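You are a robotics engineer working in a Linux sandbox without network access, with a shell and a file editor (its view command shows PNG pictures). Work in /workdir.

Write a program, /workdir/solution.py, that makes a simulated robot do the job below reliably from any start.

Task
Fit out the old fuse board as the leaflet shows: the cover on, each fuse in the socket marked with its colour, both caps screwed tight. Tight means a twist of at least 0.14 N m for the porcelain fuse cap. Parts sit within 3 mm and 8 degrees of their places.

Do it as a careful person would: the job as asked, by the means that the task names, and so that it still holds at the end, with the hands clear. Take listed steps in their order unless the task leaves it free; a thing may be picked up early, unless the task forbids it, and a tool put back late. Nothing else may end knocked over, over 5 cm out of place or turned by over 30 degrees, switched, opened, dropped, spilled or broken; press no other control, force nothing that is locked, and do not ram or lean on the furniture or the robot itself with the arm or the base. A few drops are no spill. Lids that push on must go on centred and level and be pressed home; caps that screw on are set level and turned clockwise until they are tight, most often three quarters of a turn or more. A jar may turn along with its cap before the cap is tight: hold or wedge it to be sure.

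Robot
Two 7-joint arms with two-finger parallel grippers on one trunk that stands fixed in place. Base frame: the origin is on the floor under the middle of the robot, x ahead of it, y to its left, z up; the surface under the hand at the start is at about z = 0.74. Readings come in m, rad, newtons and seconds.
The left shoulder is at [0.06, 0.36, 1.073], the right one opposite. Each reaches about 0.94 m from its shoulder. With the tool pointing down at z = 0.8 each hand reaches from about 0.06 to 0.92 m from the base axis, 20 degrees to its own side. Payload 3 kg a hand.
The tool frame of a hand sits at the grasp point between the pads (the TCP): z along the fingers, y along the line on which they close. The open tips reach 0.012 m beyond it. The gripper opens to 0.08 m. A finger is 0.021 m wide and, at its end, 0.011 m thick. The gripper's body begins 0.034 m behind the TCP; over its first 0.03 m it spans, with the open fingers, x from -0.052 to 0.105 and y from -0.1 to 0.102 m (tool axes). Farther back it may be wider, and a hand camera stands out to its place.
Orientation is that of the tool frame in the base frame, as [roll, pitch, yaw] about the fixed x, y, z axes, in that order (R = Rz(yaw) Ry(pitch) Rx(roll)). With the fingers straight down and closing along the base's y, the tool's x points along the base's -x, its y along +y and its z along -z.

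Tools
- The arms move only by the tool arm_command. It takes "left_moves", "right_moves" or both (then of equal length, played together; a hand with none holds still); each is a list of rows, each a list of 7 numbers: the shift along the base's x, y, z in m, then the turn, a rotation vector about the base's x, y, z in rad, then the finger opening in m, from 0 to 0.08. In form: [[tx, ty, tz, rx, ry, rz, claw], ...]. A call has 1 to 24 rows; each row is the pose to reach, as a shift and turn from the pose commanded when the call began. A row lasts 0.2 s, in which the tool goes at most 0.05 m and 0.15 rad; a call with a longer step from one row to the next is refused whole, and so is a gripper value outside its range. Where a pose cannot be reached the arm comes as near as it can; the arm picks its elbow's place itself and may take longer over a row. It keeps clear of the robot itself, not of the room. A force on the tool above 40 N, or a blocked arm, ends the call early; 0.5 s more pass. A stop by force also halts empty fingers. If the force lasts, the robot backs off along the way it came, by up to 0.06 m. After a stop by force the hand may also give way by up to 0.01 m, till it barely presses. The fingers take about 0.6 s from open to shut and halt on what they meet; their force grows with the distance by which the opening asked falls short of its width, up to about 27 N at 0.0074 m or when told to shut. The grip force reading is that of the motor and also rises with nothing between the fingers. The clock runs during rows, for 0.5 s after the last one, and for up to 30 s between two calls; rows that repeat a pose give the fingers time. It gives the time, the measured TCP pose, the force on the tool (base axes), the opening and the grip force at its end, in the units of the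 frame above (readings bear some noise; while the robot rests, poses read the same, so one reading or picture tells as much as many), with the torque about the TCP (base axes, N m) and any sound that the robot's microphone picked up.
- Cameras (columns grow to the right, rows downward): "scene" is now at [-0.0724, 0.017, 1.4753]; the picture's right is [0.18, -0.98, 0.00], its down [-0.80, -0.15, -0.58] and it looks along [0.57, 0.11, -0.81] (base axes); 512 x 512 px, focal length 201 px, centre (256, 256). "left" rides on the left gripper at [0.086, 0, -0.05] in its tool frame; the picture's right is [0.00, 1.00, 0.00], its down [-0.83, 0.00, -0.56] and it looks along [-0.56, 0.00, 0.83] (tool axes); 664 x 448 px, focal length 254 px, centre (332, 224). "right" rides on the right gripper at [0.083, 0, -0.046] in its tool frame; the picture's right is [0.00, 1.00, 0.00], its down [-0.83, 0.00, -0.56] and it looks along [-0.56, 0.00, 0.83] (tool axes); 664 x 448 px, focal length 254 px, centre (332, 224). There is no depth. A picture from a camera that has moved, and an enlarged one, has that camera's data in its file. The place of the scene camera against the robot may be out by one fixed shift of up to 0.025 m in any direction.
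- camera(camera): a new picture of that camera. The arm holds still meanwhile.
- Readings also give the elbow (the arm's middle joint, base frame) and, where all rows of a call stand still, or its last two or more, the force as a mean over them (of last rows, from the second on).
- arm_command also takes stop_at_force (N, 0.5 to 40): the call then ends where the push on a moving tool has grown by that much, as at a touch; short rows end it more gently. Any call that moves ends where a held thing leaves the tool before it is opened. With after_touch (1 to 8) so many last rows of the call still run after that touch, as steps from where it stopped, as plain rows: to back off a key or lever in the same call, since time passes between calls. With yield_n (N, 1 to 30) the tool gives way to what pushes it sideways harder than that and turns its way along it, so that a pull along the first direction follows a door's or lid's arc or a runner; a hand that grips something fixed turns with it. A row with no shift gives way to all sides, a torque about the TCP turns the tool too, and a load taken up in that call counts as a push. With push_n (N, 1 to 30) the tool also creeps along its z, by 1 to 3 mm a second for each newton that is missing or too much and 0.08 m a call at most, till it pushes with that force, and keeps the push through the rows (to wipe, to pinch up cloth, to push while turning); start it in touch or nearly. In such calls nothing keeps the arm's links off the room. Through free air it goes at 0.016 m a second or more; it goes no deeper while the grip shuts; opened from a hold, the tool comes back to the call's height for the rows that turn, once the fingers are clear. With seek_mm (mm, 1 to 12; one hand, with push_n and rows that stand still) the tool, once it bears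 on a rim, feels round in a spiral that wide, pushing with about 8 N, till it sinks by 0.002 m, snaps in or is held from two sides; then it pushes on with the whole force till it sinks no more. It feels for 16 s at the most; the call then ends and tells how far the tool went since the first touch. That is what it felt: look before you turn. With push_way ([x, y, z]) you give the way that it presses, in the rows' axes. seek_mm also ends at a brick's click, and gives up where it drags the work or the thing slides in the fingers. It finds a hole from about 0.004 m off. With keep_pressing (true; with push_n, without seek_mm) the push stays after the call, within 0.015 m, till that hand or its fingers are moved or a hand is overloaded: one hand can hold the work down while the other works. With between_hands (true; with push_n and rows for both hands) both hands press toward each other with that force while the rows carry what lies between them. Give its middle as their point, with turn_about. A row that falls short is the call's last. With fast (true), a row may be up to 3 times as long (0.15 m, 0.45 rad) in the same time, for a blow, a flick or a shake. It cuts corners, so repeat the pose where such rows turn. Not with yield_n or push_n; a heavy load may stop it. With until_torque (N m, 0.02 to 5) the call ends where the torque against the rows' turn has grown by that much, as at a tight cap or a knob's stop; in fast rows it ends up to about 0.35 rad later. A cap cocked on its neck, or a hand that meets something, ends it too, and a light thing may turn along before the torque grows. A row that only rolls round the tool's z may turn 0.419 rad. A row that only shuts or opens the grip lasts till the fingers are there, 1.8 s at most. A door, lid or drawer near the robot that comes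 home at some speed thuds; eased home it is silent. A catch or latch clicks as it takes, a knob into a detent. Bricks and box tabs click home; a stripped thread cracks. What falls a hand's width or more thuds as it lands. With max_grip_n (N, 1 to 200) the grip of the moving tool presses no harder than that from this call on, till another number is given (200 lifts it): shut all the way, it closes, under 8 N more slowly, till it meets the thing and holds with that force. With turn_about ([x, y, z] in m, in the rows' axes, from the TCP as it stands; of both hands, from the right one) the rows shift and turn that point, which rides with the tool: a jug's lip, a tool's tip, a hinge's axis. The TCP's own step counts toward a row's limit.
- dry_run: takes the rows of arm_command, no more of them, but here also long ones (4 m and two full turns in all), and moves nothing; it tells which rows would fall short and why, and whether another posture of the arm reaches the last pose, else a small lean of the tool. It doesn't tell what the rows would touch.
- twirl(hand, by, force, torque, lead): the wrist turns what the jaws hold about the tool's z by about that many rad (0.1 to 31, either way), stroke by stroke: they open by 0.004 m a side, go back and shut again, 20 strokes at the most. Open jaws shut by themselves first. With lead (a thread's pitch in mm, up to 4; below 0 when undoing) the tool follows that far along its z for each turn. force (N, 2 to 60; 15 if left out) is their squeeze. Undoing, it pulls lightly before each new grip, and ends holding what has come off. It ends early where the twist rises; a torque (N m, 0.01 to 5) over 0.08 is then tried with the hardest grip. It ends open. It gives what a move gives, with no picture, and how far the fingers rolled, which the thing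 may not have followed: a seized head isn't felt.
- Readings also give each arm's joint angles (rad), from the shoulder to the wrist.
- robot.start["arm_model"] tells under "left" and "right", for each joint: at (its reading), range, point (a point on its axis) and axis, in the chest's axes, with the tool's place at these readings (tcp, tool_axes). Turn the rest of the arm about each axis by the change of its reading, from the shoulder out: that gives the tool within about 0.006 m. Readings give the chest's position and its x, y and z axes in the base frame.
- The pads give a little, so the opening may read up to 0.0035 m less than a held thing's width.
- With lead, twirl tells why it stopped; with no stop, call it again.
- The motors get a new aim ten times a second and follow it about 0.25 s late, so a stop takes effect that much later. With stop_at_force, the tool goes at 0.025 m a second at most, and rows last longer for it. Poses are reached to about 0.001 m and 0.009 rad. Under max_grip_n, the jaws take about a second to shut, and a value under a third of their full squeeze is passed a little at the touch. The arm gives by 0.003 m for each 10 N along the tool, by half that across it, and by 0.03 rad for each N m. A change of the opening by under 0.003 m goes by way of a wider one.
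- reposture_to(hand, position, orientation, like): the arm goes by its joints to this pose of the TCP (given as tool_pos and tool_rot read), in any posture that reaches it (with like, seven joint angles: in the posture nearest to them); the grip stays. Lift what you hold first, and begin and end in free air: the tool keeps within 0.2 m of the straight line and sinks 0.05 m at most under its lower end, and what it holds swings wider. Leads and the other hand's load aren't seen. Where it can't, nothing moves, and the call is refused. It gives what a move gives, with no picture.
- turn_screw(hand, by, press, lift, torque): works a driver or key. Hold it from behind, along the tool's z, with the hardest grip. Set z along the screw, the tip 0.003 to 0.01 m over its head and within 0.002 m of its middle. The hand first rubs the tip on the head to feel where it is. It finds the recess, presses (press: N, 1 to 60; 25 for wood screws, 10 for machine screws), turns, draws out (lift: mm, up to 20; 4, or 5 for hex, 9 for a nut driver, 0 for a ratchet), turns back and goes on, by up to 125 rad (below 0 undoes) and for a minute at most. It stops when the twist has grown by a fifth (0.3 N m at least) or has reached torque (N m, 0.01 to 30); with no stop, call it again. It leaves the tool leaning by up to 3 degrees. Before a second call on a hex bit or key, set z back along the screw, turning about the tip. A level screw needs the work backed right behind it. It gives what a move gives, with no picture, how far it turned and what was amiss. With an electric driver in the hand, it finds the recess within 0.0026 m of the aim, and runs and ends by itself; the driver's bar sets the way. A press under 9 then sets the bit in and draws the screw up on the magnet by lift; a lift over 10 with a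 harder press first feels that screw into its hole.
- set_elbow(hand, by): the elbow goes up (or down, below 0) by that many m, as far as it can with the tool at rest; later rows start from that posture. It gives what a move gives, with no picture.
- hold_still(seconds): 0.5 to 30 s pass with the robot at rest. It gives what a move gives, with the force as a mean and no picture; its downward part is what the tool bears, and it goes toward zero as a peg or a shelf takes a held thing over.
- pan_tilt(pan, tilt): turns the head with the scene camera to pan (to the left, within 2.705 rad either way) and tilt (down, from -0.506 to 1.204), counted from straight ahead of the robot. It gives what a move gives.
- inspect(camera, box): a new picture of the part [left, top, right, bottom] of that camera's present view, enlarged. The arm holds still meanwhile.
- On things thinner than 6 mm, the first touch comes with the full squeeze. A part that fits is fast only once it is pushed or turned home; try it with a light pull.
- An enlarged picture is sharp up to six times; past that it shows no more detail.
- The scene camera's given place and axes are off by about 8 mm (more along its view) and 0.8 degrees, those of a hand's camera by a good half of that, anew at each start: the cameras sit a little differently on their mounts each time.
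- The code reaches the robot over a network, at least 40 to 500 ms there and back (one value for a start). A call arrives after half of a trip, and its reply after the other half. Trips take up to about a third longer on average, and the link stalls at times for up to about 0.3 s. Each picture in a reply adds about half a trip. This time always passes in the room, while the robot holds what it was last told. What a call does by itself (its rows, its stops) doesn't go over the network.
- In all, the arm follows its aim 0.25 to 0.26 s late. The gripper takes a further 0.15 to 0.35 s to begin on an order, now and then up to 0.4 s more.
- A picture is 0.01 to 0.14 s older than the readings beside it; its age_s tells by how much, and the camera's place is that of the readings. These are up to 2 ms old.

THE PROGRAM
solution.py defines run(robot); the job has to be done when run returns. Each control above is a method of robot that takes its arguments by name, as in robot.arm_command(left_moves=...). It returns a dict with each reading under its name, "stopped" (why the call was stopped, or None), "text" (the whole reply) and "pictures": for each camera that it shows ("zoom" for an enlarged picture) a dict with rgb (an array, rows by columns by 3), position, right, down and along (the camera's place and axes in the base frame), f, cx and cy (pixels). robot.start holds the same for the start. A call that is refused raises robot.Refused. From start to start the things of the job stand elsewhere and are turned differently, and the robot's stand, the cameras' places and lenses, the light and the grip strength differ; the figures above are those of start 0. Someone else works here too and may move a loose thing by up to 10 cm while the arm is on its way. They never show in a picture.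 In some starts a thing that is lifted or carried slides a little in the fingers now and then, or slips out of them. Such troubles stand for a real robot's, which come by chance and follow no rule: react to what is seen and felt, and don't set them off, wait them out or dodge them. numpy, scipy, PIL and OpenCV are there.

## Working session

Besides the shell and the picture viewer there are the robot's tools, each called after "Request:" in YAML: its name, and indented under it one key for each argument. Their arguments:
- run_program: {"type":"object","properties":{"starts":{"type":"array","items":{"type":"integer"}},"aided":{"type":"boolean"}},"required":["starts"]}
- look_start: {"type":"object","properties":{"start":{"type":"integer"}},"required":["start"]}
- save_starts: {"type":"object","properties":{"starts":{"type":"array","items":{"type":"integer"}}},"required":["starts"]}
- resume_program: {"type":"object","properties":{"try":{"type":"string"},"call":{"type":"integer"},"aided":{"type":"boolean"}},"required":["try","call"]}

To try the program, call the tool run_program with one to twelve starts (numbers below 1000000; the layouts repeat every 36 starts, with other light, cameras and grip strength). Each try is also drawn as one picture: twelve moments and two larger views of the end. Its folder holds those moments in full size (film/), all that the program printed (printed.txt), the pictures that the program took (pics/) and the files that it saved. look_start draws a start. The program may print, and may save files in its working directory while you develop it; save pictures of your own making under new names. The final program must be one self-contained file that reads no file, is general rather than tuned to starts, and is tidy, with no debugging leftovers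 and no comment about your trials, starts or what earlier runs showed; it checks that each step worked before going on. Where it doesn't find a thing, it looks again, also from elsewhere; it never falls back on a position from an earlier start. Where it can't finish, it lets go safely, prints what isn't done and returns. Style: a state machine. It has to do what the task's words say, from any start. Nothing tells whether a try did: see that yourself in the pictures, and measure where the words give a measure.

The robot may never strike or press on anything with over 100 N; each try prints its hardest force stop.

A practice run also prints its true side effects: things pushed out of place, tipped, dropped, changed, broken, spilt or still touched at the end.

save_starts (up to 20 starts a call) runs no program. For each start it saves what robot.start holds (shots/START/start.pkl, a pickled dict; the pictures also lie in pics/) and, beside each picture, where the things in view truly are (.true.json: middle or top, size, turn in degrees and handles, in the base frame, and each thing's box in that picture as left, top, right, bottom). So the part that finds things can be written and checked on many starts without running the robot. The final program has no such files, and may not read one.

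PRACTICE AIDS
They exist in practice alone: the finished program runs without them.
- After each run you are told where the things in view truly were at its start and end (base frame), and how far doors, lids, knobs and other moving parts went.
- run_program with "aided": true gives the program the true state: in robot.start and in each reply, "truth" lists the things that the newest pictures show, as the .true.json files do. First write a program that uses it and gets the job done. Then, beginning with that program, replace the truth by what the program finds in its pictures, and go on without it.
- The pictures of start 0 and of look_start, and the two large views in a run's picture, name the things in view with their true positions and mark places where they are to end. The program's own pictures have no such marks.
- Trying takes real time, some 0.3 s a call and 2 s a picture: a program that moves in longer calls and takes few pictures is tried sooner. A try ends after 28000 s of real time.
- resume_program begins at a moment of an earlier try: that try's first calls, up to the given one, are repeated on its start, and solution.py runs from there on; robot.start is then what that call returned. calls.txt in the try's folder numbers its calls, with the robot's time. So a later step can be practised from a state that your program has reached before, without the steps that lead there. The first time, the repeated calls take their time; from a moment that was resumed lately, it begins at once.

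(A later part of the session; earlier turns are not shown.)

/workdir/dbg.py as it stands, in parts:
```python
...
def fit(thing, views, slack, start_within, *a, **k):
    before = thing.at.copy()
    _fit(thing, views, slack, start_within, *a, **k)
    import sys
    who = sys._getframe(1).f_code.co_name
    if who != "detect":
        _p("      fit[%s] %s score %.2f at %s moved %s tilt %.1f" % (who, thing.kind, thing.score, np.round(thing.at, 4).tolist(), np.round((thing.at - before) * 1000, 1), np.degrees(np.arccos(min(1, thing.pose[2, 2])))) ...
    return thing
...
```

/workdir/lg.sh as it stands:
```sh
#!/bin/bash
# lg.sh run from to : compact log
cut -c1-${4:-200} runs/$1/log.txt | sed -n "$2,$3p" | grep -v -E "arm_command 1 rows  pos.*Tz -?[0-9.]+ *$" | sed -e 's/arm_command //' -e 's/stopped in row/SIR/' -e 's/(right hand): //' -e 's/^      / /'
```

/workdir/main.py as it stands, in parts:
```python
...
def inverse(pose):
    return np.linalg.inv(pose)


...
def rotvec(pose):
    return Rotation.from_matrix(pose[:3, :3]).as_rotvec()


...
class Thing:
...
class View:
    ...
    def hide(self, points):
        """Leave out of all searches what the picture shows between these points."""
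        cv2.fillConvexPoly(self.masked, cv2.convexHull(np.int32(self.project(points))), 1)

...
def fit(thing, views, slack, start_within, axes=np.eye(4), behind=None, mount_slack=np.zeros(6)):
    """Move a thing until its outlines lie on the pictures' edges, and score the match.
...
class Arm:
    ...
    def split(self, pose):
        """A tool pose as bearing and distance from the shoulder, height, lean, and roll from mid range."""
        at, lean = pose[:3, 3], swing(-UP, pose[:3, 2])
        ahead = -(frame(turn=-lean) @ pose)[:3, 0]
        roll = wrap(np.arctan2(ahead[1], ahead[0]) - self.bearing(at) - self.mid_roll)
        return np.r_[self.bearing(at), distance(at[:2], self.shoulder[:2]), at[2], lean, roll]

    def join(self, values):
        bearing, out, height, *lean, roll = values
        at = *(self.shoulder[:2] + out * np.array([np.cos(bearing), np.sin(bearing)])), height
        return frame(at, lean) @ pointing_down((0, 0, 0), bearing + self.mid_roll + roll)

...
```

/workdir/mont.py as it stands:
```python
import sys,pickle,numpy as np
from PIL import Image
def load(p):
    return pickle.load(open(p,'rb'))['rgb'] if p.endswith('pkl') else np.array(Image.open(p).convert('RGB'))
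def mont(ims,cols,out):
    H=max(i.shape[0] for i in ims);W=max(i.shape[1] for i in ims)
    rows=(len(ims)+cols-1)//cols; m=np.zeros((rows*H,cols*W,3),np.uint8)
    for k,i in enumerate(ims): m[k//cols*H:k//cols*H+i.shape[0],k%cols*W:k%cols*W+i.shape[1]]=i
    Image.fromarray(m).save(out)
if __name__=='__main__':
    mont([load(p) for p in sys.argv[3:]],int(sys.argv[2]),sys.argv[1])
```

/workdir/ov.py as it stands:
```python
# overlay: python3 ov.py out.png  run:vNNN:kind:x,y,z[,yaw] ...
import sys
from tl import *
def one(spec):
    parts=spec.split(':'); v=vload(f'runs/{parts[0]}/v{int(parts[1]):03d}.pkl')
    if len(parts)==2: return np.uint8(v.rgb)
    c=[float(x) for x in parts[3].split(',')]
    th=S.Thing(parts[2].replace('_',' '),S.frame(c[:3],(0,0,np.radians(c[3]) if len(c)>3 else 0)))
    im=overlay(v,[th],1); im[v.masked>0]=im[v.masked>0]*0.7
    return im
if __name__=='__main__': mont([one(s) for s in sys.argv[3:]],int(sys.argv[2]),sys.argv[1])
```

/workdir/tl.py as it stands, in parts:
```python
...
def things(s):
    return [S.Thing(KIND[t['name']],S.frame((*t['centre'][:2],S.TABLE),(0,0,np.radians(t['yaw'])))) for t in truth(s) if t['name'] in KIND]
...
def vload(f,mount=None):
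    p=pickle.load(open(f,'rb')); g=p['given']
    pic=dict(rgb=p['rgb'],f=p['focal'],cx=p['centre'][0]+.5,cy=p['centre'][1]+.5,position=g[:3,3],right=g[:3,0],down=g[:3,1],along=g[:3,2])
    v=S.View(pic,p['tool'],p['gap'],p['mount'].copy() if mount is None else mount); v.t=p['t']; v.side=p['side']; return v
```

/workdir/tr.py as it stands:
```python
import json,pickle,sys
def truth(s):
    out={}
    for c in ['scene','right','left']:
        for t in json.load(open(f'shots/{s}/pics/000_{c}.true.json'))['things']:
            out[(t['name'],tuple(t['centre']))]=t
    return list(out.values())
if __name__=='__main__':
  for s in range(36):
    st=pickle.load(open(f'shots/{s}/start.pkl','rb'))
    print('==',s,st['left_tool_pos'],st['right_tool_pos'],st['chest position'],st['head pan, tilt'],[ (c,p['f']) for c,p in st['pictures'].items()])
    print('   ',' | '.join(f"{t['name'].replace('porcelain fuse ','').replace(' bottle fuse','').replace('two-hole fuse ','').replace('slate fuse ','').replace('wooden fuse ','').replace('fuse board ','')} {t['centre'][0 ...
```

View /workdir/pics/a.png

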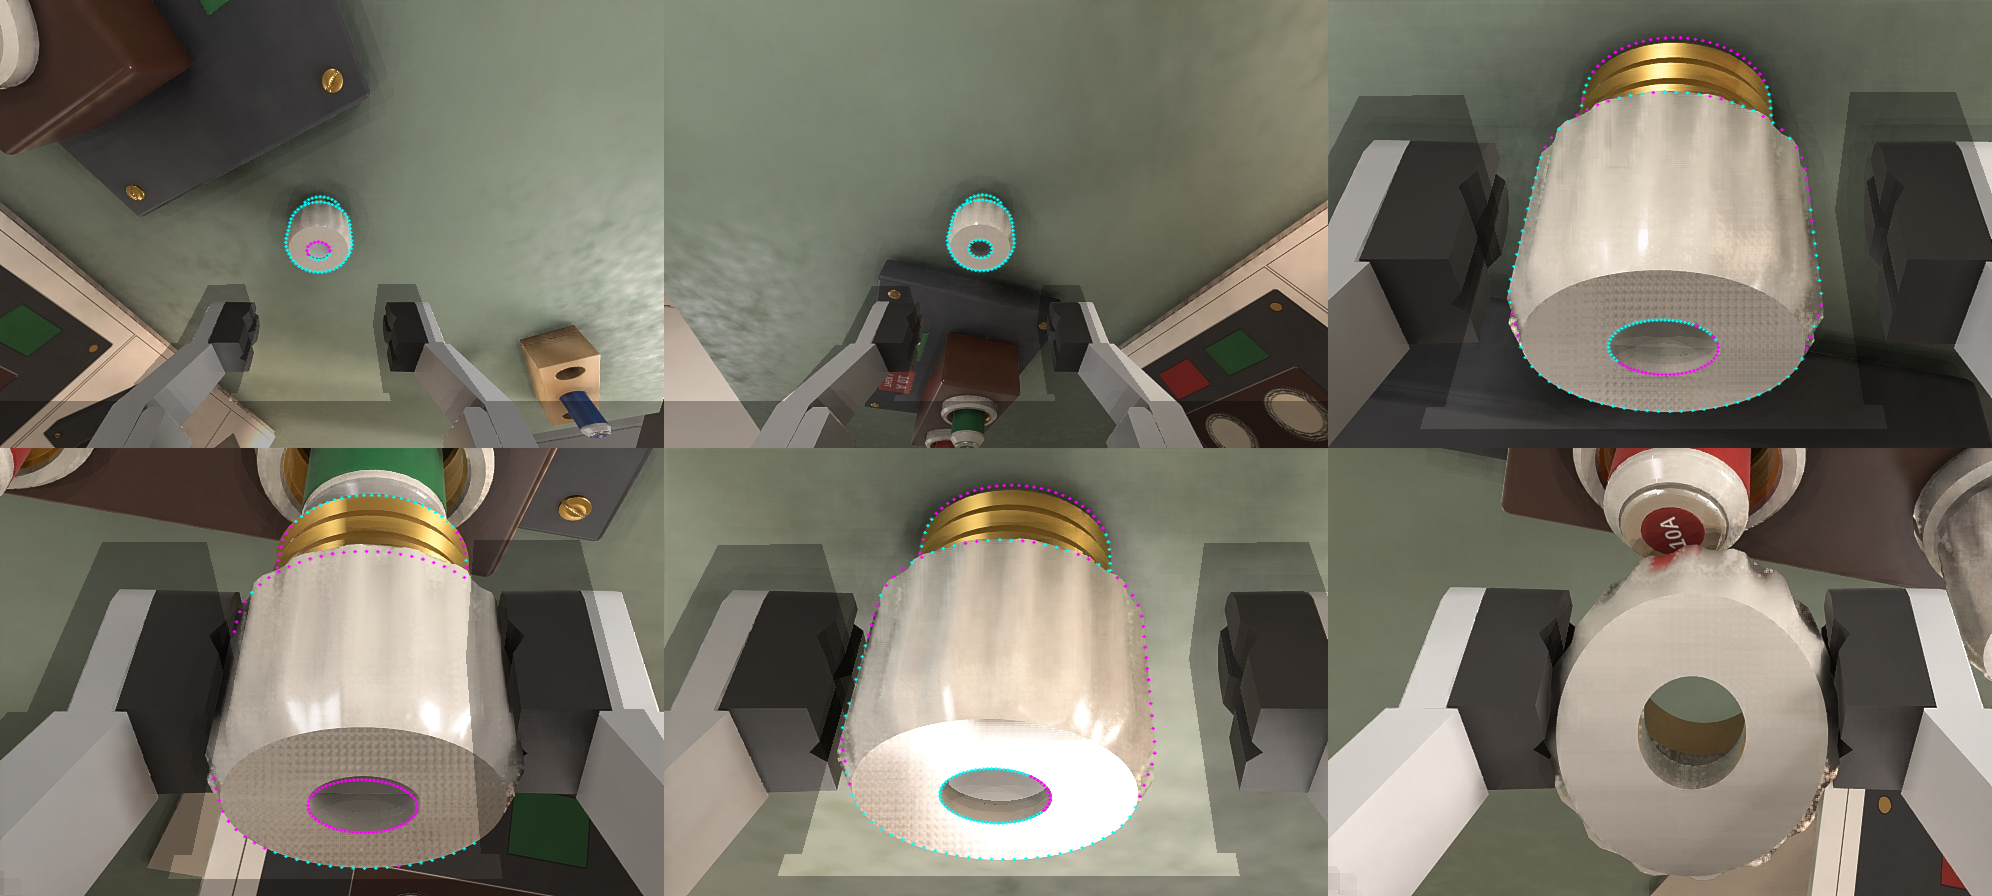

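```bash
cd /workdir && cat > t9.py <<'E'
from tl import *
np.set_printoptions(precision=4)
for n in (21,22,23,24,25):
    v=vload(f'runs/018_start10/v{n:03d}.pkl'); print(n,v.t,v.tool[:3,3],S.rotvec(v.tool),(S.inverse(v.tool)@v.given)[:3,3],v.mount)
E
python3 t9.py; grep -n "" runs/018_start10/calls.txt | sed -n 88,100p | cut -c1-250; grep -h age_s runs/018_start10/pics/*.json | head -3 | cut -c1-600;  grep -h "fit\[follow_board\]" runs/01[78]*/log.txt | awk '$4>0.6' | sed -e 's/.*moved//' -e 's/tilt.*//' | tr -d '[]' | awk '{d=sqrt($1*$1+$2*$2); printf "%.1f ", d}'
```

```text
21 112.7 [ 0.4358 -0.4811  0.8226] [ 1.5601 -2.7198 -0.001 ] [ 0.0863 -0.     -0.0501] [ 0.0081  0.0035  0.0037  0.0009 -0.0064  0.0077]
22 121.2 [ 0.437  -0.4793  0.7623] [-1.9141 -2.4904 -0.0039] [ 0.0865 -0.0001 -0.0498] [ 0.0081  0.0035  0.0037  0.0009 -0.0064  0.0077]
23 125.0 [ 0.4422 -0.4803  0.8227] [-1.9141 -2.4904 -0.0039] [ 0.0866 -0.0003 -0.0497] [ 0.0081  0.0035  0.0037  0.0009 -0.0064  0.0077]
24 129.8 [ 0.4403 -0.4812  0.7626] [-1.9054 -2.4971 -0.0039] [ 0.0865 -0.     -0.05  ] [ 0.0081  0.0035  0.0037  0.0009 -0.0064  0.0077]
25 139.0 [ 0.462  -0.6043  0.8407] [-0.2674  3.1273  0.0029] [ 0.0865  0.0003 -0.05  ] [ 0.0081  0.0035  0.0037  0.0009 -0.0064  0.0077]
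88:88 135.3 s arm_command
89:89 139.0 s arm_command
90:90 139.1 s camera
91:91 139.4 s inspect
92:92 140.8 s arm_command
93:93 142.5 s arm_command
94:94 143.7 s arm_command
95:95 145.2 s arm_command
96:96 146.2 s arm_command
97:97 146.3 s camera
98:98 150.1 s arm_command
99:99 153.1 s arm_command
100:100 154.9 s arm_command
{"position": [0.3954, -0.0518, 1.1157], "right": [-0.001, 1.0, -0.0005], "down": [0.826, 0.0011, 0.5637], "along": [0.5637, 0.0001, -0.826], "f": 253.9, "cx": 332.0, "cy": 224.0, "age_s": 0.04}
{"position": [0.3459, -0.5451, 1.1342], "right": [-0.0006, 1.0, -0.0005], "down": [0.826, 0.0007, 0.5636], "along": [0.5636, -0.0002, -0.826], "f": 253.9, "cx": 332.0, "cy": 224.0, "age_s": 0.031}
{"position": [-0.0854, -0.0602, 1.482], "right": [-0.6077, -0.7942, 0.0], "down": [-0.6132, 0.4692, -0.6354], "along": [0.5047, -0.3861, -0.7721], "f": 223.1, "cx": 256.0, "cy": 256.0, "age_s": 0.033}
0.7 0.2 0.4 0.4 0.2 0.4 1.3 1.5 0.2 1.7 1.1 0.6 1.0 1.5 0.8 0.5 10.7 0.9 3.0 2.2 1.3 2.6 3.2 2.7 2.2 1.9 0.6 0.9 0.2 0.8 1.9 2.0 2.4 1.6 1.3 0.9 1.0 0.8 0.8 0.7 0.8 3.0 0.8 0.2 1.7 4.4 0.2 1.6 1.2 4.3 5.3 2.9 0.5 3.5 0.1 0.8 0.2 0.2 0.3 0.2 0.2 0.2 0.5 1.6 1.1 0.8 1.0 0.6 0.7 1.7 1.5 0.4 1.2 1.0 0.9 2.0 1.9 1.1 1.8 1.2 0.2 1.5 0.5 0.6 1.7 1.9 1.6 3.7 2.6 1.5 0.5 1.5 2.2 2.1 3.4 1.9 1.4 0.7 1.7 2.1 1.8 3.5 2.0 1.1 0.4 1.8 2.1 2.0 4.1 2.6 1.5 0.7 1.2 1.5 1.9 2.8 1.7 1.4 0.7 1.1 1.9 2.5 3.3 2.6 1.4 0.7 1.7 1.9 2.1 2.9 2.0 1.2 0.9 1.5 1.6 2.0 2.7 2.2 1.8 0.6 1.6 1.8 2.0 4.3 3.5 0.7 0.4 0.4 1.1 1.7 0.3 1.4 1.2 0.4 1.7 5.1 0.1 1.1 0.8 0.4 0.2 0.3 0.1 0.4 0.8 0.4 0.6 1.0 0.4 0.4 0.4 0.6 2.3 1.9 0.3 2.0 1.4 0.3 1.1 1.6 0.5 1.5 
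```

```bash
cd /workdir && python3 -c "
from tr import truth
for t in truth(10): print(t['name'],t['centre'],t['yaw'])
"; ./lg.sh 018_start10 1 60 200; for r in runs/01[78]*; do echo $r $(grep -h "leaflets:" $r/log.txt | sed -e 's/.*) //'); done
```

```text
slate fuse board [0.443, -0.633, 0.771] -94.0
two-hole fuse cover [0.298, -0.548, 0.758] -117.0
red bottle fuse [0.246, -0.344, 0.765] -145.0
green bottle fuse [0.336, -0.394, 0.765] 75.0
porcelain fuse cap [0.42, -0.27, 0.756] 71.0
porcelain fuse cap [0.439, -0.482, 0.756] 85.0
blue bottle fuse [0.33, -0.205, 0.771] 90.0
wooden fuse stand [0.33, -0.205, 0.753] -90.0
fuse board leaflet [0.725, -0.437, 0.873] -103.0
0.0 SURVEY [('cover', None)]
 4.4 18 rows  pos [0.228, 0.5501, 1.1033] gap 0.0800 F [0.0, 0.3, -0.6] Tz 0.02  
 8.4 13 rows  pos [0.4526, -0.4133, 1.0502] gap 0.0801 F [0.4, -0.8, -0.3] Tz -0.01  
    v000 whole
    v001 zoom
 11.1 8 rows  pos [0.3247, -0.5552, 1.0506] gap 0.0801 F [-0.8, -0.1, -1.0] Tz -0.03  
    v002 whole
    v003 zoom
 13.7 8 rows  pos [0.2307, -0.7188, 1.0497] gap 0.0801 F [0.1, -0.6, -0.9] Tz 0.00  
    v004 whole
    v005 zoom
 fit[calibrate] board score 0.95 at [0.4431, -0.6335, 0.74] moved [4.7 4.8 0. ] tilt 0.0
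 fit[calibrate] board score 0.94 at [0.4432, -0.6335, 0.74] moved [0. 0. 0.] tilt 0.0
   loose: [('cover', [0.299, -0.547], 0.97), ('stand', [0.336, -0.205], 0.96), ('red fuse', [0.25, -0.342], 0.94), ('green fuse', [0.338, -0.394], 0.92), ('cap', [0.425, -0.271], 0.81), ('cap', [0.441
   leaflets: [([0.732, -0.44], -14)] ('green', 'red') [ 8.087  3.525  3.742  0.931 -6.405  7.718]
   cpu 10.1
13.7 CHOOSE [('cover', None)]
   plan: cost 0.41 right pick [-0.664  0.304  0.766  0.    -0.     0.     0.953] gripcost 0.00 spot None
13.7 APPROACH [('cover', None)]
 25.7 7 rows  pos [0.2963, -0.5493, 0.8263] gap 0.0679 F [-1.1, -0.8, -0.8] Tz -0.03  
    v006 whole
 fit[follow_board] board score 0.92 at [0.4401, -0.6332, 0.74] moved [-3.   0.2  0. ] tilt 0.0
 fit[approach] cover score 0.69 at [0.2952, -0.5462, 0.74] moved [0.5 0.8 0. ] tilt 0.0
   loose: [('cap', [0.438, -0.481], 0.97), ('stand', [0.336, -0.205], 0.96), ('red fuse', [0.25, -0.342], 0.94), ('green fuse', [0.335, -0.393], 0.83), ('cap', [0.425, -0.271], 0.81), ('cover', [0.295
25.7 GRASP [('cover', None)]
 30.9 2 rows {'stop_at_force': 4} pos [0.2968, -0.5447, 0.7673] gap 0.0679 F [-0.4, -0.3, -0.5] Tz 0.03  
    v007 zoom
 fit[grasp] cover score 0.63 at [0.2951, -0.5459, 0.74] moved [-0.1  0.3  0. ] tilt 0.0
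 35.6 2 rows  pos [0.296, -0.5463, 0.8273] gap 0.0535 F [0.6, 0.6, -0.6] Tz 0.05  
35.6 CARRY [('cover', None)]
 38.4 7 rows  pos [0.4568, -0.6337, 0.8434] gap 0.0535 F [0.4, 0.2, 0.0] Tz 0.02  
    v008 whole
 fit[follow_board] board score 0.97 at [0.44, -0.6324, 0.74] moved [-0.1  0.8  0. ] tilt 0.0
    v009 zoom
 fit[measure_hold] cover score 0.19 at [0.456, -0.6344, 0.817] moved [-0.8 -0.1  0. ] tilt 0.5
 fit[measure_hold] cover score 0.27 at [0.4553, -0.6336, 0.8125] moved [-1.5  0.7 -0.5] tilt 1.8
 fit[measure_hold] cover score 0.22 at [0.4566, -0.6332, 0.8126] moved [-0.2  1.1  3.6] tilt 0.1
 fit[measure_hold] cover score 0.15 at [0.4578, -0.6313, 0.8057] moved [1.  3.  0.7] tilt 0.8
38.4 INSERT [('cover', None)]
 40.2 1 rows {'stop_at_force': 4} pos [0.4563, -0.6328, 0.8334] gap 0.0535 F [0.9, 0.1, -0.5] Tz -0.01  
 42.1 1 rows {'stop_at_force': 4} pos [0.4559, -0.6326, 0.8114] gap 0.0535 F [1.5, -1.3, -0.2] Tz 0.05 SIR 1 the force on the tool changed by as much as was a
 46.8 4 rows {'push_n': 6, 'seek_mm': 3, 'push_way': [0, 0, -1]} pos [0.4584, -0.6332, 0.7877] gap 0.0535 F [0.7, 0.8, -0.3] Tz 0.02 SIR 4 it sank and bears a
 49.5 4 rows  pos [0.4588, -0.6325, 0.8467] gap 0.0675 F [0.1, 0.0, 0.4] Tz 0.01  
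49.5 CHECK [('cover', None)]
    v010 whole
 fit[follow_board] board score 0.80 at [0.4399, -0.6323, 0.74] moved [-0.2  0.1  0. ] tilt 0.0
 fit[seen_in_place] cover score 0.78 at [0.4551, -0.6338, 0.7599] moved [-0.7 -0.1 -1.1] tilt 0.0
 fit[seen_in_place] cover score 0.78 at [0.4551, -0.6338, 0.76] moved [-0.7 -0.2 -5. ] tilt 0.0
 fit[seen_in_place] cover score 0.79 at [0.4551, -0.6338, 0.76] moved [-0.7 -0.2 -9. ] tilt 0.0
 fit[seen_in_place] cover score 0.80 at [0.4551, -0.6338, 0.7601] moved [ -0.7  -0.2 -12.9] tilt 0.0
50.6 NEXT_STEP [('cover', None)]
50.6 CHOOSE [('green fuse', 'green')]
   plan: cost 0.09 right pick [-0.119  0.277  0.781  0.    -0.     0.     0.119] gripcost 0.00 spot None
50.6 APPROACH [('green fuse', 'green')]
 54.6 7 rows  pos [0.3349, -0.3948, 0.8413] gap 0.0357 F [-0.9, -0.2, 0.9] Tz -0.03  
runs/017_start1 [-3.249 1.596 -3.049 4.48 -4.294 -0.471]
runs/017_start17 [ 1.249 1.345 -2.954 2.543 -8.93 5.054]
runs/017_start8 [-3.112 -0.24 -8.979 -0.459 -5.621 5.5 ]
runs/018_start10 [ 8.087 3.525 3.742 0.931 -6.405 7.718]
runs/018_start17 [ 1.391 0.591 -2.856 0.725 -8.129 4.414]
runs/018_start18 [-2.808 3.572 2.941 3.996 13.514 4.829]
runs/018_start2 [ 1.929 2.535 6.98 -0.214 3.695 -0.426]
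runs/018_start5 [-3.525 5.539 -3.012 6.915 3.906 3.645]
runs/018_start8 [-4.428 0.57 -8.964 1.375 -3.174 2.794]
```

```bash
cd /workdir && cat > t9.py <<'E'
from tl import *
import sys,glob
run=sys.argv[1]; s=int(run.split('start')[1])
B=[t for t in things(s) if t.kind=='board'][0]
raw=lambda n: pickle.load(open(f'runs/{run}/v{n:03d}.pkl','rb'))
N=len(glob.glob(f'runs/{run}/v*.pkl'))
first=[n for n in range(N) if raw(n)['board']][0]
cal=[first-5,first-3,first-1]
later=[n for n in range(first,min(N,first+24)) if raw(n)['focal']<300]
def board(n): return S.Thing('board',raw(n)['board'][0].copy(),shape=raw(n)['board'][1])
def vw(n,m):
    v=vload(f'runs/{run}/v{n:03d}.pkl',m); r=raw(n)
    if r['in_hand'] is not None: v.hide(S.Thing(r['step'][0][0],r['tool']@r['in_hand']).points)
    return v
for extra in ([],later[:1],later[:2]):
    m=np.zeros(6); b=board(first)
    vs=[vw(n,m) for n in cal]
    for w in (0.015,0.004): S.fit(b,vs,S.FLAT,w,mount_slack=np.repeat((0.004,0.006),3))
    if extra:
        vs+=[vw(n,m) for n in extra]
        for w in (0.005,0.003): S.fit(b,vs,S.FLAT,w,mount_slack=np.repeat((0.004,0.006),3))
    print(extra,'mount',m*1000,'score %.2f'%b.score,(b.at-B.at)[:2]*1000)
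    out=[]
    for n in later:
        t=S.fit(board(n),[vw(n,m)],S.FLAT,0.008)
        if t.score>0.6: out.append('%d:%.1f,%.1f'%(n,*((t.at-B.at)[:2]*1000)))
    print('    ',' '.join(out))
E
for r in 018_start10 017_start1 018_start2 018_start8; do echo $r; python3 t9.py $r; done
```

```text
018_start10
[] mount [ 8.09  3.53  3.74  0.93 -6.41  7.72] score 0.94 [ 0.17 -0.45]
     6:-2.9,-0.2 8:-3.0,0.6 10:-3.1,0.7 11:-4.7,0.0 13:-1.0,2.6 15:-0.9,2.7 18:0.8,2.4 20:-0.4,2.7 21:-4.6,1.8 23:0.2,-0.6 25:-0.8,2.2 27:-1.2,2.2 28:-1.2,5.7
[6] mount [5.05 3.49 3.03 0.97 0.46 1.78] score 0.95 [ 0.03 -0.5 ]
     6:-0.2,-0.3 8:-1.4,0.0 10:-1.3,0.3 11:-1.2,-0.9 13:-0.7,0.4 15:-0.5,0.4 18:0.4,0.7 20:-0.5,0.7 21:-1.7,0.2 23:-0.5,-1.4 25:-0.4,-0.1 27:-1.0,-0.0 28:-0.9,3.4
[6, 8] mount [ 3.58  2.57  3.41 -1.1   3.8  -1.7 ] score 0.94 [-0.04 -0.51]
     6:-0.1,-0.4 8:-0.2,-0.5 10:-0.2,-0.5 11:-0.1,-0.5 13:-0.8,-0.6 15:-0.5,-0.4 18:-0.3,-0.2 20:-0.8,-0.4 21:-0.3,-0.2 23:-0.9,-0.8 25:-0.5,-1.1 27:-0.9,-0.9 28:-0.9,2.5
017_start1
[] mount [-3.25  1.6  -3.05  4.5  -4.3  -0.48] score 0.95 [ 0.2  -0.12]
     6:0.5,0.5 8:0.4,0.4 9:0.4,0.4 11:0.7,0.2 13:0.4,-0.1 14:0.4,0.1 15:0.5,-0.0 16:0.6,0.0 18:0.3,0.2 19:0.3,0.2 21:-1.0,0.8 23:0.4,-0.0 24:0.4,0.0 25:0.3,-0.2 26:0.4,-0.2 27:0.6,-0.0 29:2.1,-0.8
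[6] mount [-3.4   1.53 -3.04  4.32 -3.95 -1.72] score 0.95 [ 0.2  -0.12]
     6:0.4,0.3 8:0.6,0.3 9:0.5,0.4 11:1.0,0.3 13:0.5,-0.1 14:0.5,-0.0 15:0.6,-0.1 16:0.8,0.1 18:0.3,0.1 19:0.3,0.1 21:-0.8,0.8 23:0.5,-0.1 24:0.5,-0.0 25:0.4,-0.3 26:0.5,-0.3 27:0.7,0.2 29:2.1,-0.9
[6, 8] mount [-2.73  0.96 -3.16  3.06 -5.4  -0.44] score 0.96 [ 0.18 -0.1 ]
     6:0.4,0.1 8:0.2,-0.1 9:0.2,0.0 11:0.2,-0.2 13:0.0,-0.5 14:0.0,-0.3 15:0.1,-0.4 16:-0.0,-0.1 18:-0.1,-0.1 19:-0.2,-0.1 21:-0.5,0.6 23:-0.0,-0.4 24:-0.0,-0.3 25:-0.1,-0.5 26:-0.0,-0.5 27:0.3,-0.2 29:1.7,-1.3
018_start2
[] mount [ 1.93  2.54  6.98 -0.21  3.7  -0.43] score 0.96 [-0.24 -0.54]
     6:-0.4,0.1 8:-0.0,0.4 10:-0.2,0.8 11:-0.9,0.0 13:0.7,-0.9 15:0.8,-0.6 16:-0.6,-0.8 18:0.6,-0.8 20:0.2,-0.7 21:0.3,0.9 23:-4.1,3.6 25:-4.0,3.6 27:-4.7,2.9 28:-4.0,2.8 29:-3.5,2.7
[6] mount [ 1.14  2.29  7.09 -0.86  5.79 -0.92] score 0.96 [-0.25 -0.54]
     6:-0.6,-0.2 8:0.5,0.6 10:0.3,0.9 11:-0.5,0.2 13:1.0,-1.3 15:1.0,-0.9 16:0.0,-0.6 18:0.7,-1.3 20:0.3,-1.2 21:0.3,0.3 23:-3.8,3.2 25:-3.7,3.2 27:-4.5,2.6 28:-3.8,2.4 29:-3.4,2.4
[6, 8] mount [ 3.22  1.1   7.08 -4.14  0.21  3.53] score 0.96 [-0.23 -0.53]
     6:-0.6,-0.1 8:-0.1,-0.4 10:-0.4,-0.3 11:-0.4,-0.3 13:-0.6,-0.7 15:-0.5,-0.3 16:-0.9,-0.8 18:-0.3,-0.3 20:-0.6,-0.2 21:0.6,1.8 23:-5.4,3.8 25:-5.4,3.8 27:-6.0,3.1 28:-5.2,3.3 29:-4.7,3.3
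018_start8
[] mount [-4.43  0.56 -8.97  1.36 -3.17  2.85] score 0.95 [0.04 0.36]
     6:-0.0,2.7 8:1.3,1.3 10:1.2,1.7 11:1.9,-0.2 13:1.3,1.1 15:0.9,1.1 16:-0.1,0.7 18:1.5,0.6 20:1.4,1.1 22:0.4,2.3
[6] mount [-4.24  0.39 -8.78  0.99 -3.57  3.58] score 0.95 [0.02 0.38]
     6:0.2,2.4 8:1.1,1.3 10:1.0,1.6 11:1.6,-0.1 13:1.2,1.1 15:0.8,1.1 16:-0.2,0.7 18:1.3,0.6 20:1.2,1.1 22:0.4,2.1
[6, 8] mount [-2.75 -0.88 -8.86 -1.78 -6.81  6.73] score 0.95 [-0.03  0.46]
     6:0.6,1.9 8:0.0,0.6 10:-0.0,0.6 11:0.1,0.2 13:0.0,0.8 15:-0.3,0.9 16:-0.2,-0.0 18:-0.1,0.1 20:-0.1,0.6 22:-0.0,1.6
```

```bash
cd /workdir && cut -c1-260 runs/019_start2/printed.txt | head -50; tail -30 runs/019_start2/solution.py; grep -n -E "short|!!" runs/018_start2/log.txt | cut -c1-330 | head
```

```text
dict_keys(['stopped', 'text', 't', 'left_tool_pos', 'left_tool_rot', 'left_ft_force', 'left_ft_torque', 'left_opening', 'left_gripper_force', 'left_joint angles', 'left_elbow', 'right_tool_pos', 'right_tool_rot', 'right_ft_force', 'right_ft_torque', 'right_ope
[-1.58695019e-01  2.98045131e-01  8.42700000e-01 -2.55496675e-02
  1.06241522e-03  0.00000000e+00  1.51013444e+00] [0.752, -0.29, -1.143, 2.988, -0.84, 0.389, -1.714] [0.0705, -0.4546, 1.3844]
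-0.007 1 every row is in reach
-0.007 -1 every row is in reach
0.0 1 right hand would fall short: row 21, 22 (row 21: joint 4, 7 at its end (1 is at the shoulder); short by 0.002 m and 0.052 rad; another posture of the arm reaches the last pose)
0.0 -1 every row is in reach
0.02 1 right hand would fall short: row 21, 22 (row 21: joint 4, 7 at its end (1 is at the shoulder); short by 0.002 m and 0.105 rad; another posture of the arm reaches the last pose)
0.02 -1 every row is in reach
0.05 [0.648, -0.25, -1.012, 3.0, -0.738, 0.353, -1.784] [0.073, -0.4375, 1.3909]
every row is in reach
-0.05 [0.763, -0.297, -1.159, 2.986, -0.857, 0.396, -1.703] [0.0659, -0.4592, 1.3859]
every row is in reach
        if self.arm.height < 0.87:
            self.arm.go(backed(self.arm.pose, HOVER), pace=0.5)

    def check_hold(self):
        if not self.holding:
            raise Setback(f"the {self.kind} is not in the fingers")


def run(robot):
    Job(robot).run()

def run(robot):
    r = dict(robot.start)
    print(r.keys())
    import pickle
    class R: pass
    arm = Arm.__new__(Arm); arm.robot, arm.side, arm.readings = robot, "right", r
    arm.shoulder = np.array([0.06, -0.36, 1.073]); arm.mid_roll, arm.half_roll = 0.785, 2.862; arm.opening = 0.044
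    arm.grip(0.044)
    print(arm.split(arm.pose), r["right_joint angles"], r["right_elbow"])
    for dz in (-0.007, 0.0, 0.02):
        for sign in (1, -1):
            rows = [[0, 0, dz, 0, 0, -sign * 0.2 * k, 0.044] for k in range(1, 23 if sign > 0 else 7)]
            print(dz, sign, robot.dry_run(right_moves=rows)["text"])
    for by in (0.05, -0.05):
        try:
            r.update(robot.set_elbow(hand="right", by=by)); print(by, r["right_joint angles"], r["right_elbow"])
            rows = [[0, 0, -0.007, 0, 0, -0.2 * k, 0.044] for k in range(1, 23)]
            print(robot.dry_run(right_moves=rows)["text"])
        except Exception as e: print(e)
178:  !! Setback('the cap did not go in')
220:      177.7 arm_command 10 rows {'until_torque': 0.12} pos [0.3394, -0.4077, 0.8224] gap 0.0328 F [0.0, 5.9, -0.2] Tz -0.03  right hand out of reach, approached as far as the arm can: row 8 (row 8: the arm would meet the robot's body; short by 0.0 m and 0.175 rad)
222:      180.3 arm_command 8 rows  pos [0.3394, -0.4077, 0.8224] gap 0.0442 F [0.9, -0.3, -0.2] Tz 0.01  right hand out of reach, approached as far as the arm can: row 1 (row 1: the arm would meet the robot's body; short by 0.001 m and 0.367 rad)
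223:  !! Setback('the arm fell short of its pose')
242:      198.9 arm_command 8 rows  pos [0.3395, -0.407, 0.8206] gap 0.0438 F [0.4, 0.5, 0.3] Tz 0.03  right hand out of reach, approached as far as the arm can: row 1 (row 1: the arm would meet the robot's body; short by 0.002 m and 0.367 rad)
243:  !! Setback('the arm fell short of its pose')
262:      221.6 arm_command 8 rows  pos [0.3397, -0.4069, 0.8183] gap 0.0438 F [0.5, 0.3, -0.8] Tz 0.00  right hand out of reach, approached as far as the arm can: row 1 (row 1: the arm would meet the robot's body; short by 0.002 m and 0.367 rad)
263:  !! Setback('the arm fell short of its pose')
356:  !! Setback('the cap is not between the fingers')
373:  !! Setback('the cap is not between the fingers')
```

```bash
cd /workdir && ./lg.sh 018_start2 196 270 260; grep -n "arm_command" runs/018_start2/calls.txt | sed -n 1,3p
```

```text
 147.6 5 rows {'stop_at_force': 4} pos [0.3397, -0.4066, 0.8262] gap 0.0327 F [-0.4, 1.9, 1.2] Tz 0.00 SIR 5 the force on the tool changed by as much as was asked; the  
 150.1 4 rows  pos [0.341, -0.4058, 0.8866] gap 0.0478 F [-0.3, -0.2, 0.2] Tz 0.01  
150.1 CHECK [('cap', 'green')]
    v027 whole
 fit[follow_board] board score 0.80 at [0.3403, -0.4431, 0.74] moved [-0.7 -0.8  0. ] tilt 0.0
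 fit[seen_in_place] cap score 0.24 at [0.3392, -0.4082, 0.79] moved [-0.3  0.1 -2.5] tilt 0.0
 fit[seen_in_place] cap score 0.78 at [0.3394, -0.408, 0.8016] moved [-0.1  0.3  5.1] tilt 0.0
 fit[seen_in_place] cap score 0.78 at [0.3393, -0.408, 0.8017] moved [-0.2  0.3  1.2] tilt 0.0
 fit[seen_in_place] cap score 0.79 at [0.3392, -0.4081, 0.8018] moved [-0.3  0.2 -2.7] tilt 0.0
151.1 TIGHTEN [('cap', 'green')]
 154.3 10 rows  pos [0.3394, -0.4077, 0.8878] gap 0.0439 F [0.5, 0.5, 0.3] Tz 0.02  
 157.6 2 rows {'stop_at_force': 4} pos [0.3398, -0.4086, 0.8274] gap 0.0439 F [0.5, 1.0, 0.8] Tz 0.01  
 161.8 10 rows {'until_torque': 0.12} pos [0.3397, -0.4069, 0.8252] gap 0.0328 F [-0.1, 3.6, 0.4] Tz -0.01  
 165.6 8 rows  pos [0.3401, -0.4083, 0.8258] gap 0.0436 F [0.6, -0.5, 0.4] Tz -0.02  
 169.8 10 rows {'until_torque': 0.12} pos [0.3396, -0.4074, 0.8241] gap 0.0330 F [-1.8, 2.2, 0.6] Tz -0.01  
 173.4 8 rows  pos [0.3396, -0.4077, 0.8246] gap 0.0441 F [0.4, 0.6, -0.7] Tz -0.04  
 177.7 10 rows {'until_torque': 0.12} pos [0.3394, -0.4077, 0.8224] gap 0.0328 F [0.0, 5.9, -0.2] Tz -0.03  right hand out of reach, approached as far as the arm can: row 8 (row 8: the arm would meet the robot's body; short by 0.0 m and 0.175 
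 180.3 8 rows  pos [0.3394, -0.4077, 0.8224] gap 0.0442 F [0.9, -0.3, -0.2] Tz 0.01  right hand out of reach, approached as far as the arm can: row 1 (row 1: the arm would meet the robot's body; short by 0.001 m and 0.367 rad)
  !! Setback('the arm fell short of its pose')
180.3 RECOVER [('cap', 'green')]
 182.6 4 rows  pos [0.3393, -0.4078, 0.8825] gap 0.0442 F [0.1, -0.2, 0.2] Tz 0.00  
182.6 CHECK [('cap', 'green')]
 184.5 5 rows  pos [0.3399, -0.409, 0.8778] gap 0.0442 F [0.3, 0.5, 0.1] Tz 0.01  
    v028 whole
 fit[follow_board] board score 0.78 at [0.341, -0.4432, 0.74] moved [ 0.8 -0.1  0. ] tilt 0.0
 fit[seen_in_place] cap score 0.67 at [0.3405, -0.408, 0.7968] moved [-0.1  0.3  4.3] tilt 0.0
 fit[seen_in_place] cap score 0.66 at [0.3405, -0.408, 0.7969] moved [-0.1  0.3  0.4] tilt 0.0
 fit[seen_in_place] cap score 0.68 at [0.3405, -0.408, 0.7969] moved [-0.1  0.3 -3.6] tilt 0.0
 fit[seen_in_place] cap score 0.63 at [0.3406, -0.408, 0.7969] moved [-0.   0.3 -7.6] tilt 0.0
184.5 TIGHTEN [('cap', 'green')]
 188.3 12 rows  pos [0.3403, -0.4082, 0.8814] gap 0.0442 F [1.2, -0.9, -0.2] Tz 0.03  
 191.5 2 rows {'stop_at_force': 4} pos [0.3405, -0.4075, 0.8211] gap 0.0442 F [-0.3, 0.1, -0.8] Tz 0.01  
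 196.5 10 rows {'until_torque': 0.12} pos [0.3395, -0.407, 0.8206] gap 0.0331 F [-6.3, 3.4, 3.3] Tz 0.03  
 198.9 8 rows  pos [0.3395, -0.407, 0.8206] gap 0.0438 F [0.4, 0.5, 0.3] Tz 0.03  right hand out of reach, approached as far as the arm can: row 1 (row 1: the arm would meet the robot's body; short by 0.002 m and 0.367 rad)
  !! Setback('the arm fell short of its pose')
198.9 RECOVER [('cap', 'green')]
 201.1 4 rows  pos [0.3395, -0.4079, 0.8805] gap 0.0438 F [-0.2, -0.1, 0.4] Tz 0.03  
201.1 CHECK [('cap', 'green')]
 204.3 10 rows  pos [0.3401, -0.4078, 0.8767] gap 0.0438 F [0.2, -0.9, -0.1] Tz 0.00  
    v029 whole
 fit[follow_board] board score 0.78 at [0.3415, -0.4433, 0.74] moved [ 0.4 -0.   0. ] tilt 0.0
 fit[seen_in_place] cap score 0.65 at [0.3411, -0.408, 0.7951] moved [-0.   0.4  2.6] tilt 0.0
 fit[seen_in_place] cap score 0.63 at [0.3411, -0.408, 0.7951] moved [-0.1  0.3 -1.4] tilt 0.0
 fit[seen_in_place] cap score 0.63 at [0.341, -0.4081, 0.7952] moved [-0.1  0.3 -5.3] tilt 0.0
 fit[seen_in_place] cap score 0.17 at [0.341, -0.4081, 0.8023] moved [-0.1  0.3 -2.2] tilt 0.0
204.3 TIGHTEN [('cap', 'green')]
 208.2 12 rows  pos [0.3409, -0.4083, 0.8804] gap 0.0438 F [-1.0, -0.8, 0.0] Tz -0.01  
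 211.5 2 rows {'stop_at_force': 4} pos [0.3419, -0.4077, 0.8202] gap 0.0438 F [0.7, 0.1, -1.1] Tz 0.00  
 219.2 24 rows {'until_torque': 0.12} pos [0.3397, -0.4069, 0.8183] gap 0.0329 F [-1.6, 8.9, 0.7] Tz -0.01  
 221.6 8 rows  pos [0.3397, -0.4069, 0.8183] gap 0.0438 F [0.5, 0.3, -0.8] Tz 0.00  right hand out of reach, approached as far as the arm can: row 1 (row 1: the arm would meet the robot's body; short by 0.002 m and 0.367 rad)
  !! Setback('the arm fell short of its pose')
221.6 RECOVER [('cap', 'green')]
 223.7 4 rows  pos [0.3397, -0.4078, 0.8786] gap 0.0438 F [0.3, 0.5, -0.5] Tz -0.02  
223.7 CHECK [('cap', 'green')]
 226.9 10 rows  pos [0.3413, -0.4078, 0.8773] gap 0.0438 F [-0.2, -1.4, 0.5] Tz -0.01  
    v030 whole
 fit[follow_board] board score 0.77 at [0.3415, -0.4434, 0.74] moved [ 0.  -0.2  0. ] tilt 0.0
1:1 0.8 s arm_command
2:2 4.9 s arm_command
3:3 8.5 s arm_command
```

```bash
cd /workdir && for r in runs/01[5-8]*; do echo "$r: $(grep -h -E "fit\[measure_hold\]" $r/log.txt | sed -e 's/ fuse/_fuse/' -e 's/.*hold\] //' | awk '{k=$1; if($3>b){b=$3; s=$0; sub(/.*moved/,"",s)}; if(NR%4==0){printf "%s %.2f %s(%d) | ", k,b,s,0; b=0}}' | cut -c1-420)"; done; python3 ov.py pics/a.png 3 018_start10:9:cover:0.4568,-0.6337,0.8172,-94 018_start2:9 018_start8:9 018_start8:8 018_start2:14 018_start2:7
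```

```text
runs/015_start10: 
runs/016_start10: 
runs/017_start1: cover 0.69  [ 0.7  0.2 -0.5] tilt 0.0(0) | green_fuse 0.78  [-0.   0.5 -1.1] tilt 0.7(0) | red_fuse 0.91  [ 0.7  0.4 -0.1] tilt 0.7(0) | cap 0.71  [ 0.6  0.1 -0.3] tilt 0.9(0) | cap 0.87  [0.4 1.  0.1] tilt 1.2(0) | 
runs/017_start17: cover 0.64  [-0.1  1.  -0.3] tilt 0.4(0) | green_fuse 0.90  [0.1 1.2 0.9] tilt 0.2(0) | red_fuse 0.85  [-0.3  0.6 -0.5] tilt 0.6(0) | cap 0.77  [-0.2  2.  -0.3] tilt 2.2(0) | cap 0.73  [ 0.2  2.5 -0.1] tilt 1.8(0) | 
runs/017_start8: cover 0.67  [-0.5  0.3 -3.2] tilt 0.5(0) | green_fuse 0.86  [ 0.1 -0.3  0.1] tilt 0.9(0) | red_fuse 0.86  [-0.3 -1.4 -0.1] tilt 0.5(0) | cap 0.84  [ 0.1  0.  -1.4] tilt 1.4(0) | 
runs/018_start10: cover 0.27  [-1.5  0.7 -0.5] tilt 1.8(0) | green_fuse 0.97  [-1.2  2.4  0.9] tilt 0.5(0) | red_fuse 0.44  [ 2.5  2.6 -5.4] tilt 1.8(0) | cap 0.54  [0.3 3.3 0.5] tilt 1.0(0) | cap 0.14  [-0.3 -0.3  0.8] tilt 1.4(0) | cap 0.18  [ 4.5  0.7 -0.3] tilt 2.0(0) | cap 0.18  [ 3.2  1.2 -0.3] tilt 1.9(0) | cap 0.18  [2.5 1.3 0.8] tilt 1.9(0) | cap 0.15  [-0.4 -0.6  0.7] tilt 0.2(0) | cap 0.16  [-0.6 -0.6 -2.6] tilt 3.7(0) | ca
runs/018_start17: 
runs/018_start18: 
runs/018_start2: cover 0.63  [ 1.  -0.3 -0.5] tilt 0.9(0) | green_fuse 0.86  [-0.1 -0.7  0.5] tilt 1.0(0) | red_fuse 0.84  [-0.7 -0.5  0.4] tilt 0.8(0) | cap 0.44  [ 1.3 -0.6  1.6] tilt 2.9(0) | cap 0.43  [-0.   0.1  0.3] tilt 0.9(0) | 
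runs/018_start5: 
runs/018_start8: cover 0.65  [ 0.5  0.4 -2.2] tilt 1.3(0) | green_fuse 0.90  [ 0.1 -0.6  0.3] tilt 0.4(0) | red_fuse 0.89  [-0.3 -1.9 -0.3] tilt 0.9(0) | grep: runs/015_start10/log.txt: No such file or directory
grep: runs/016_start10/log.txt: No such file or directory
```

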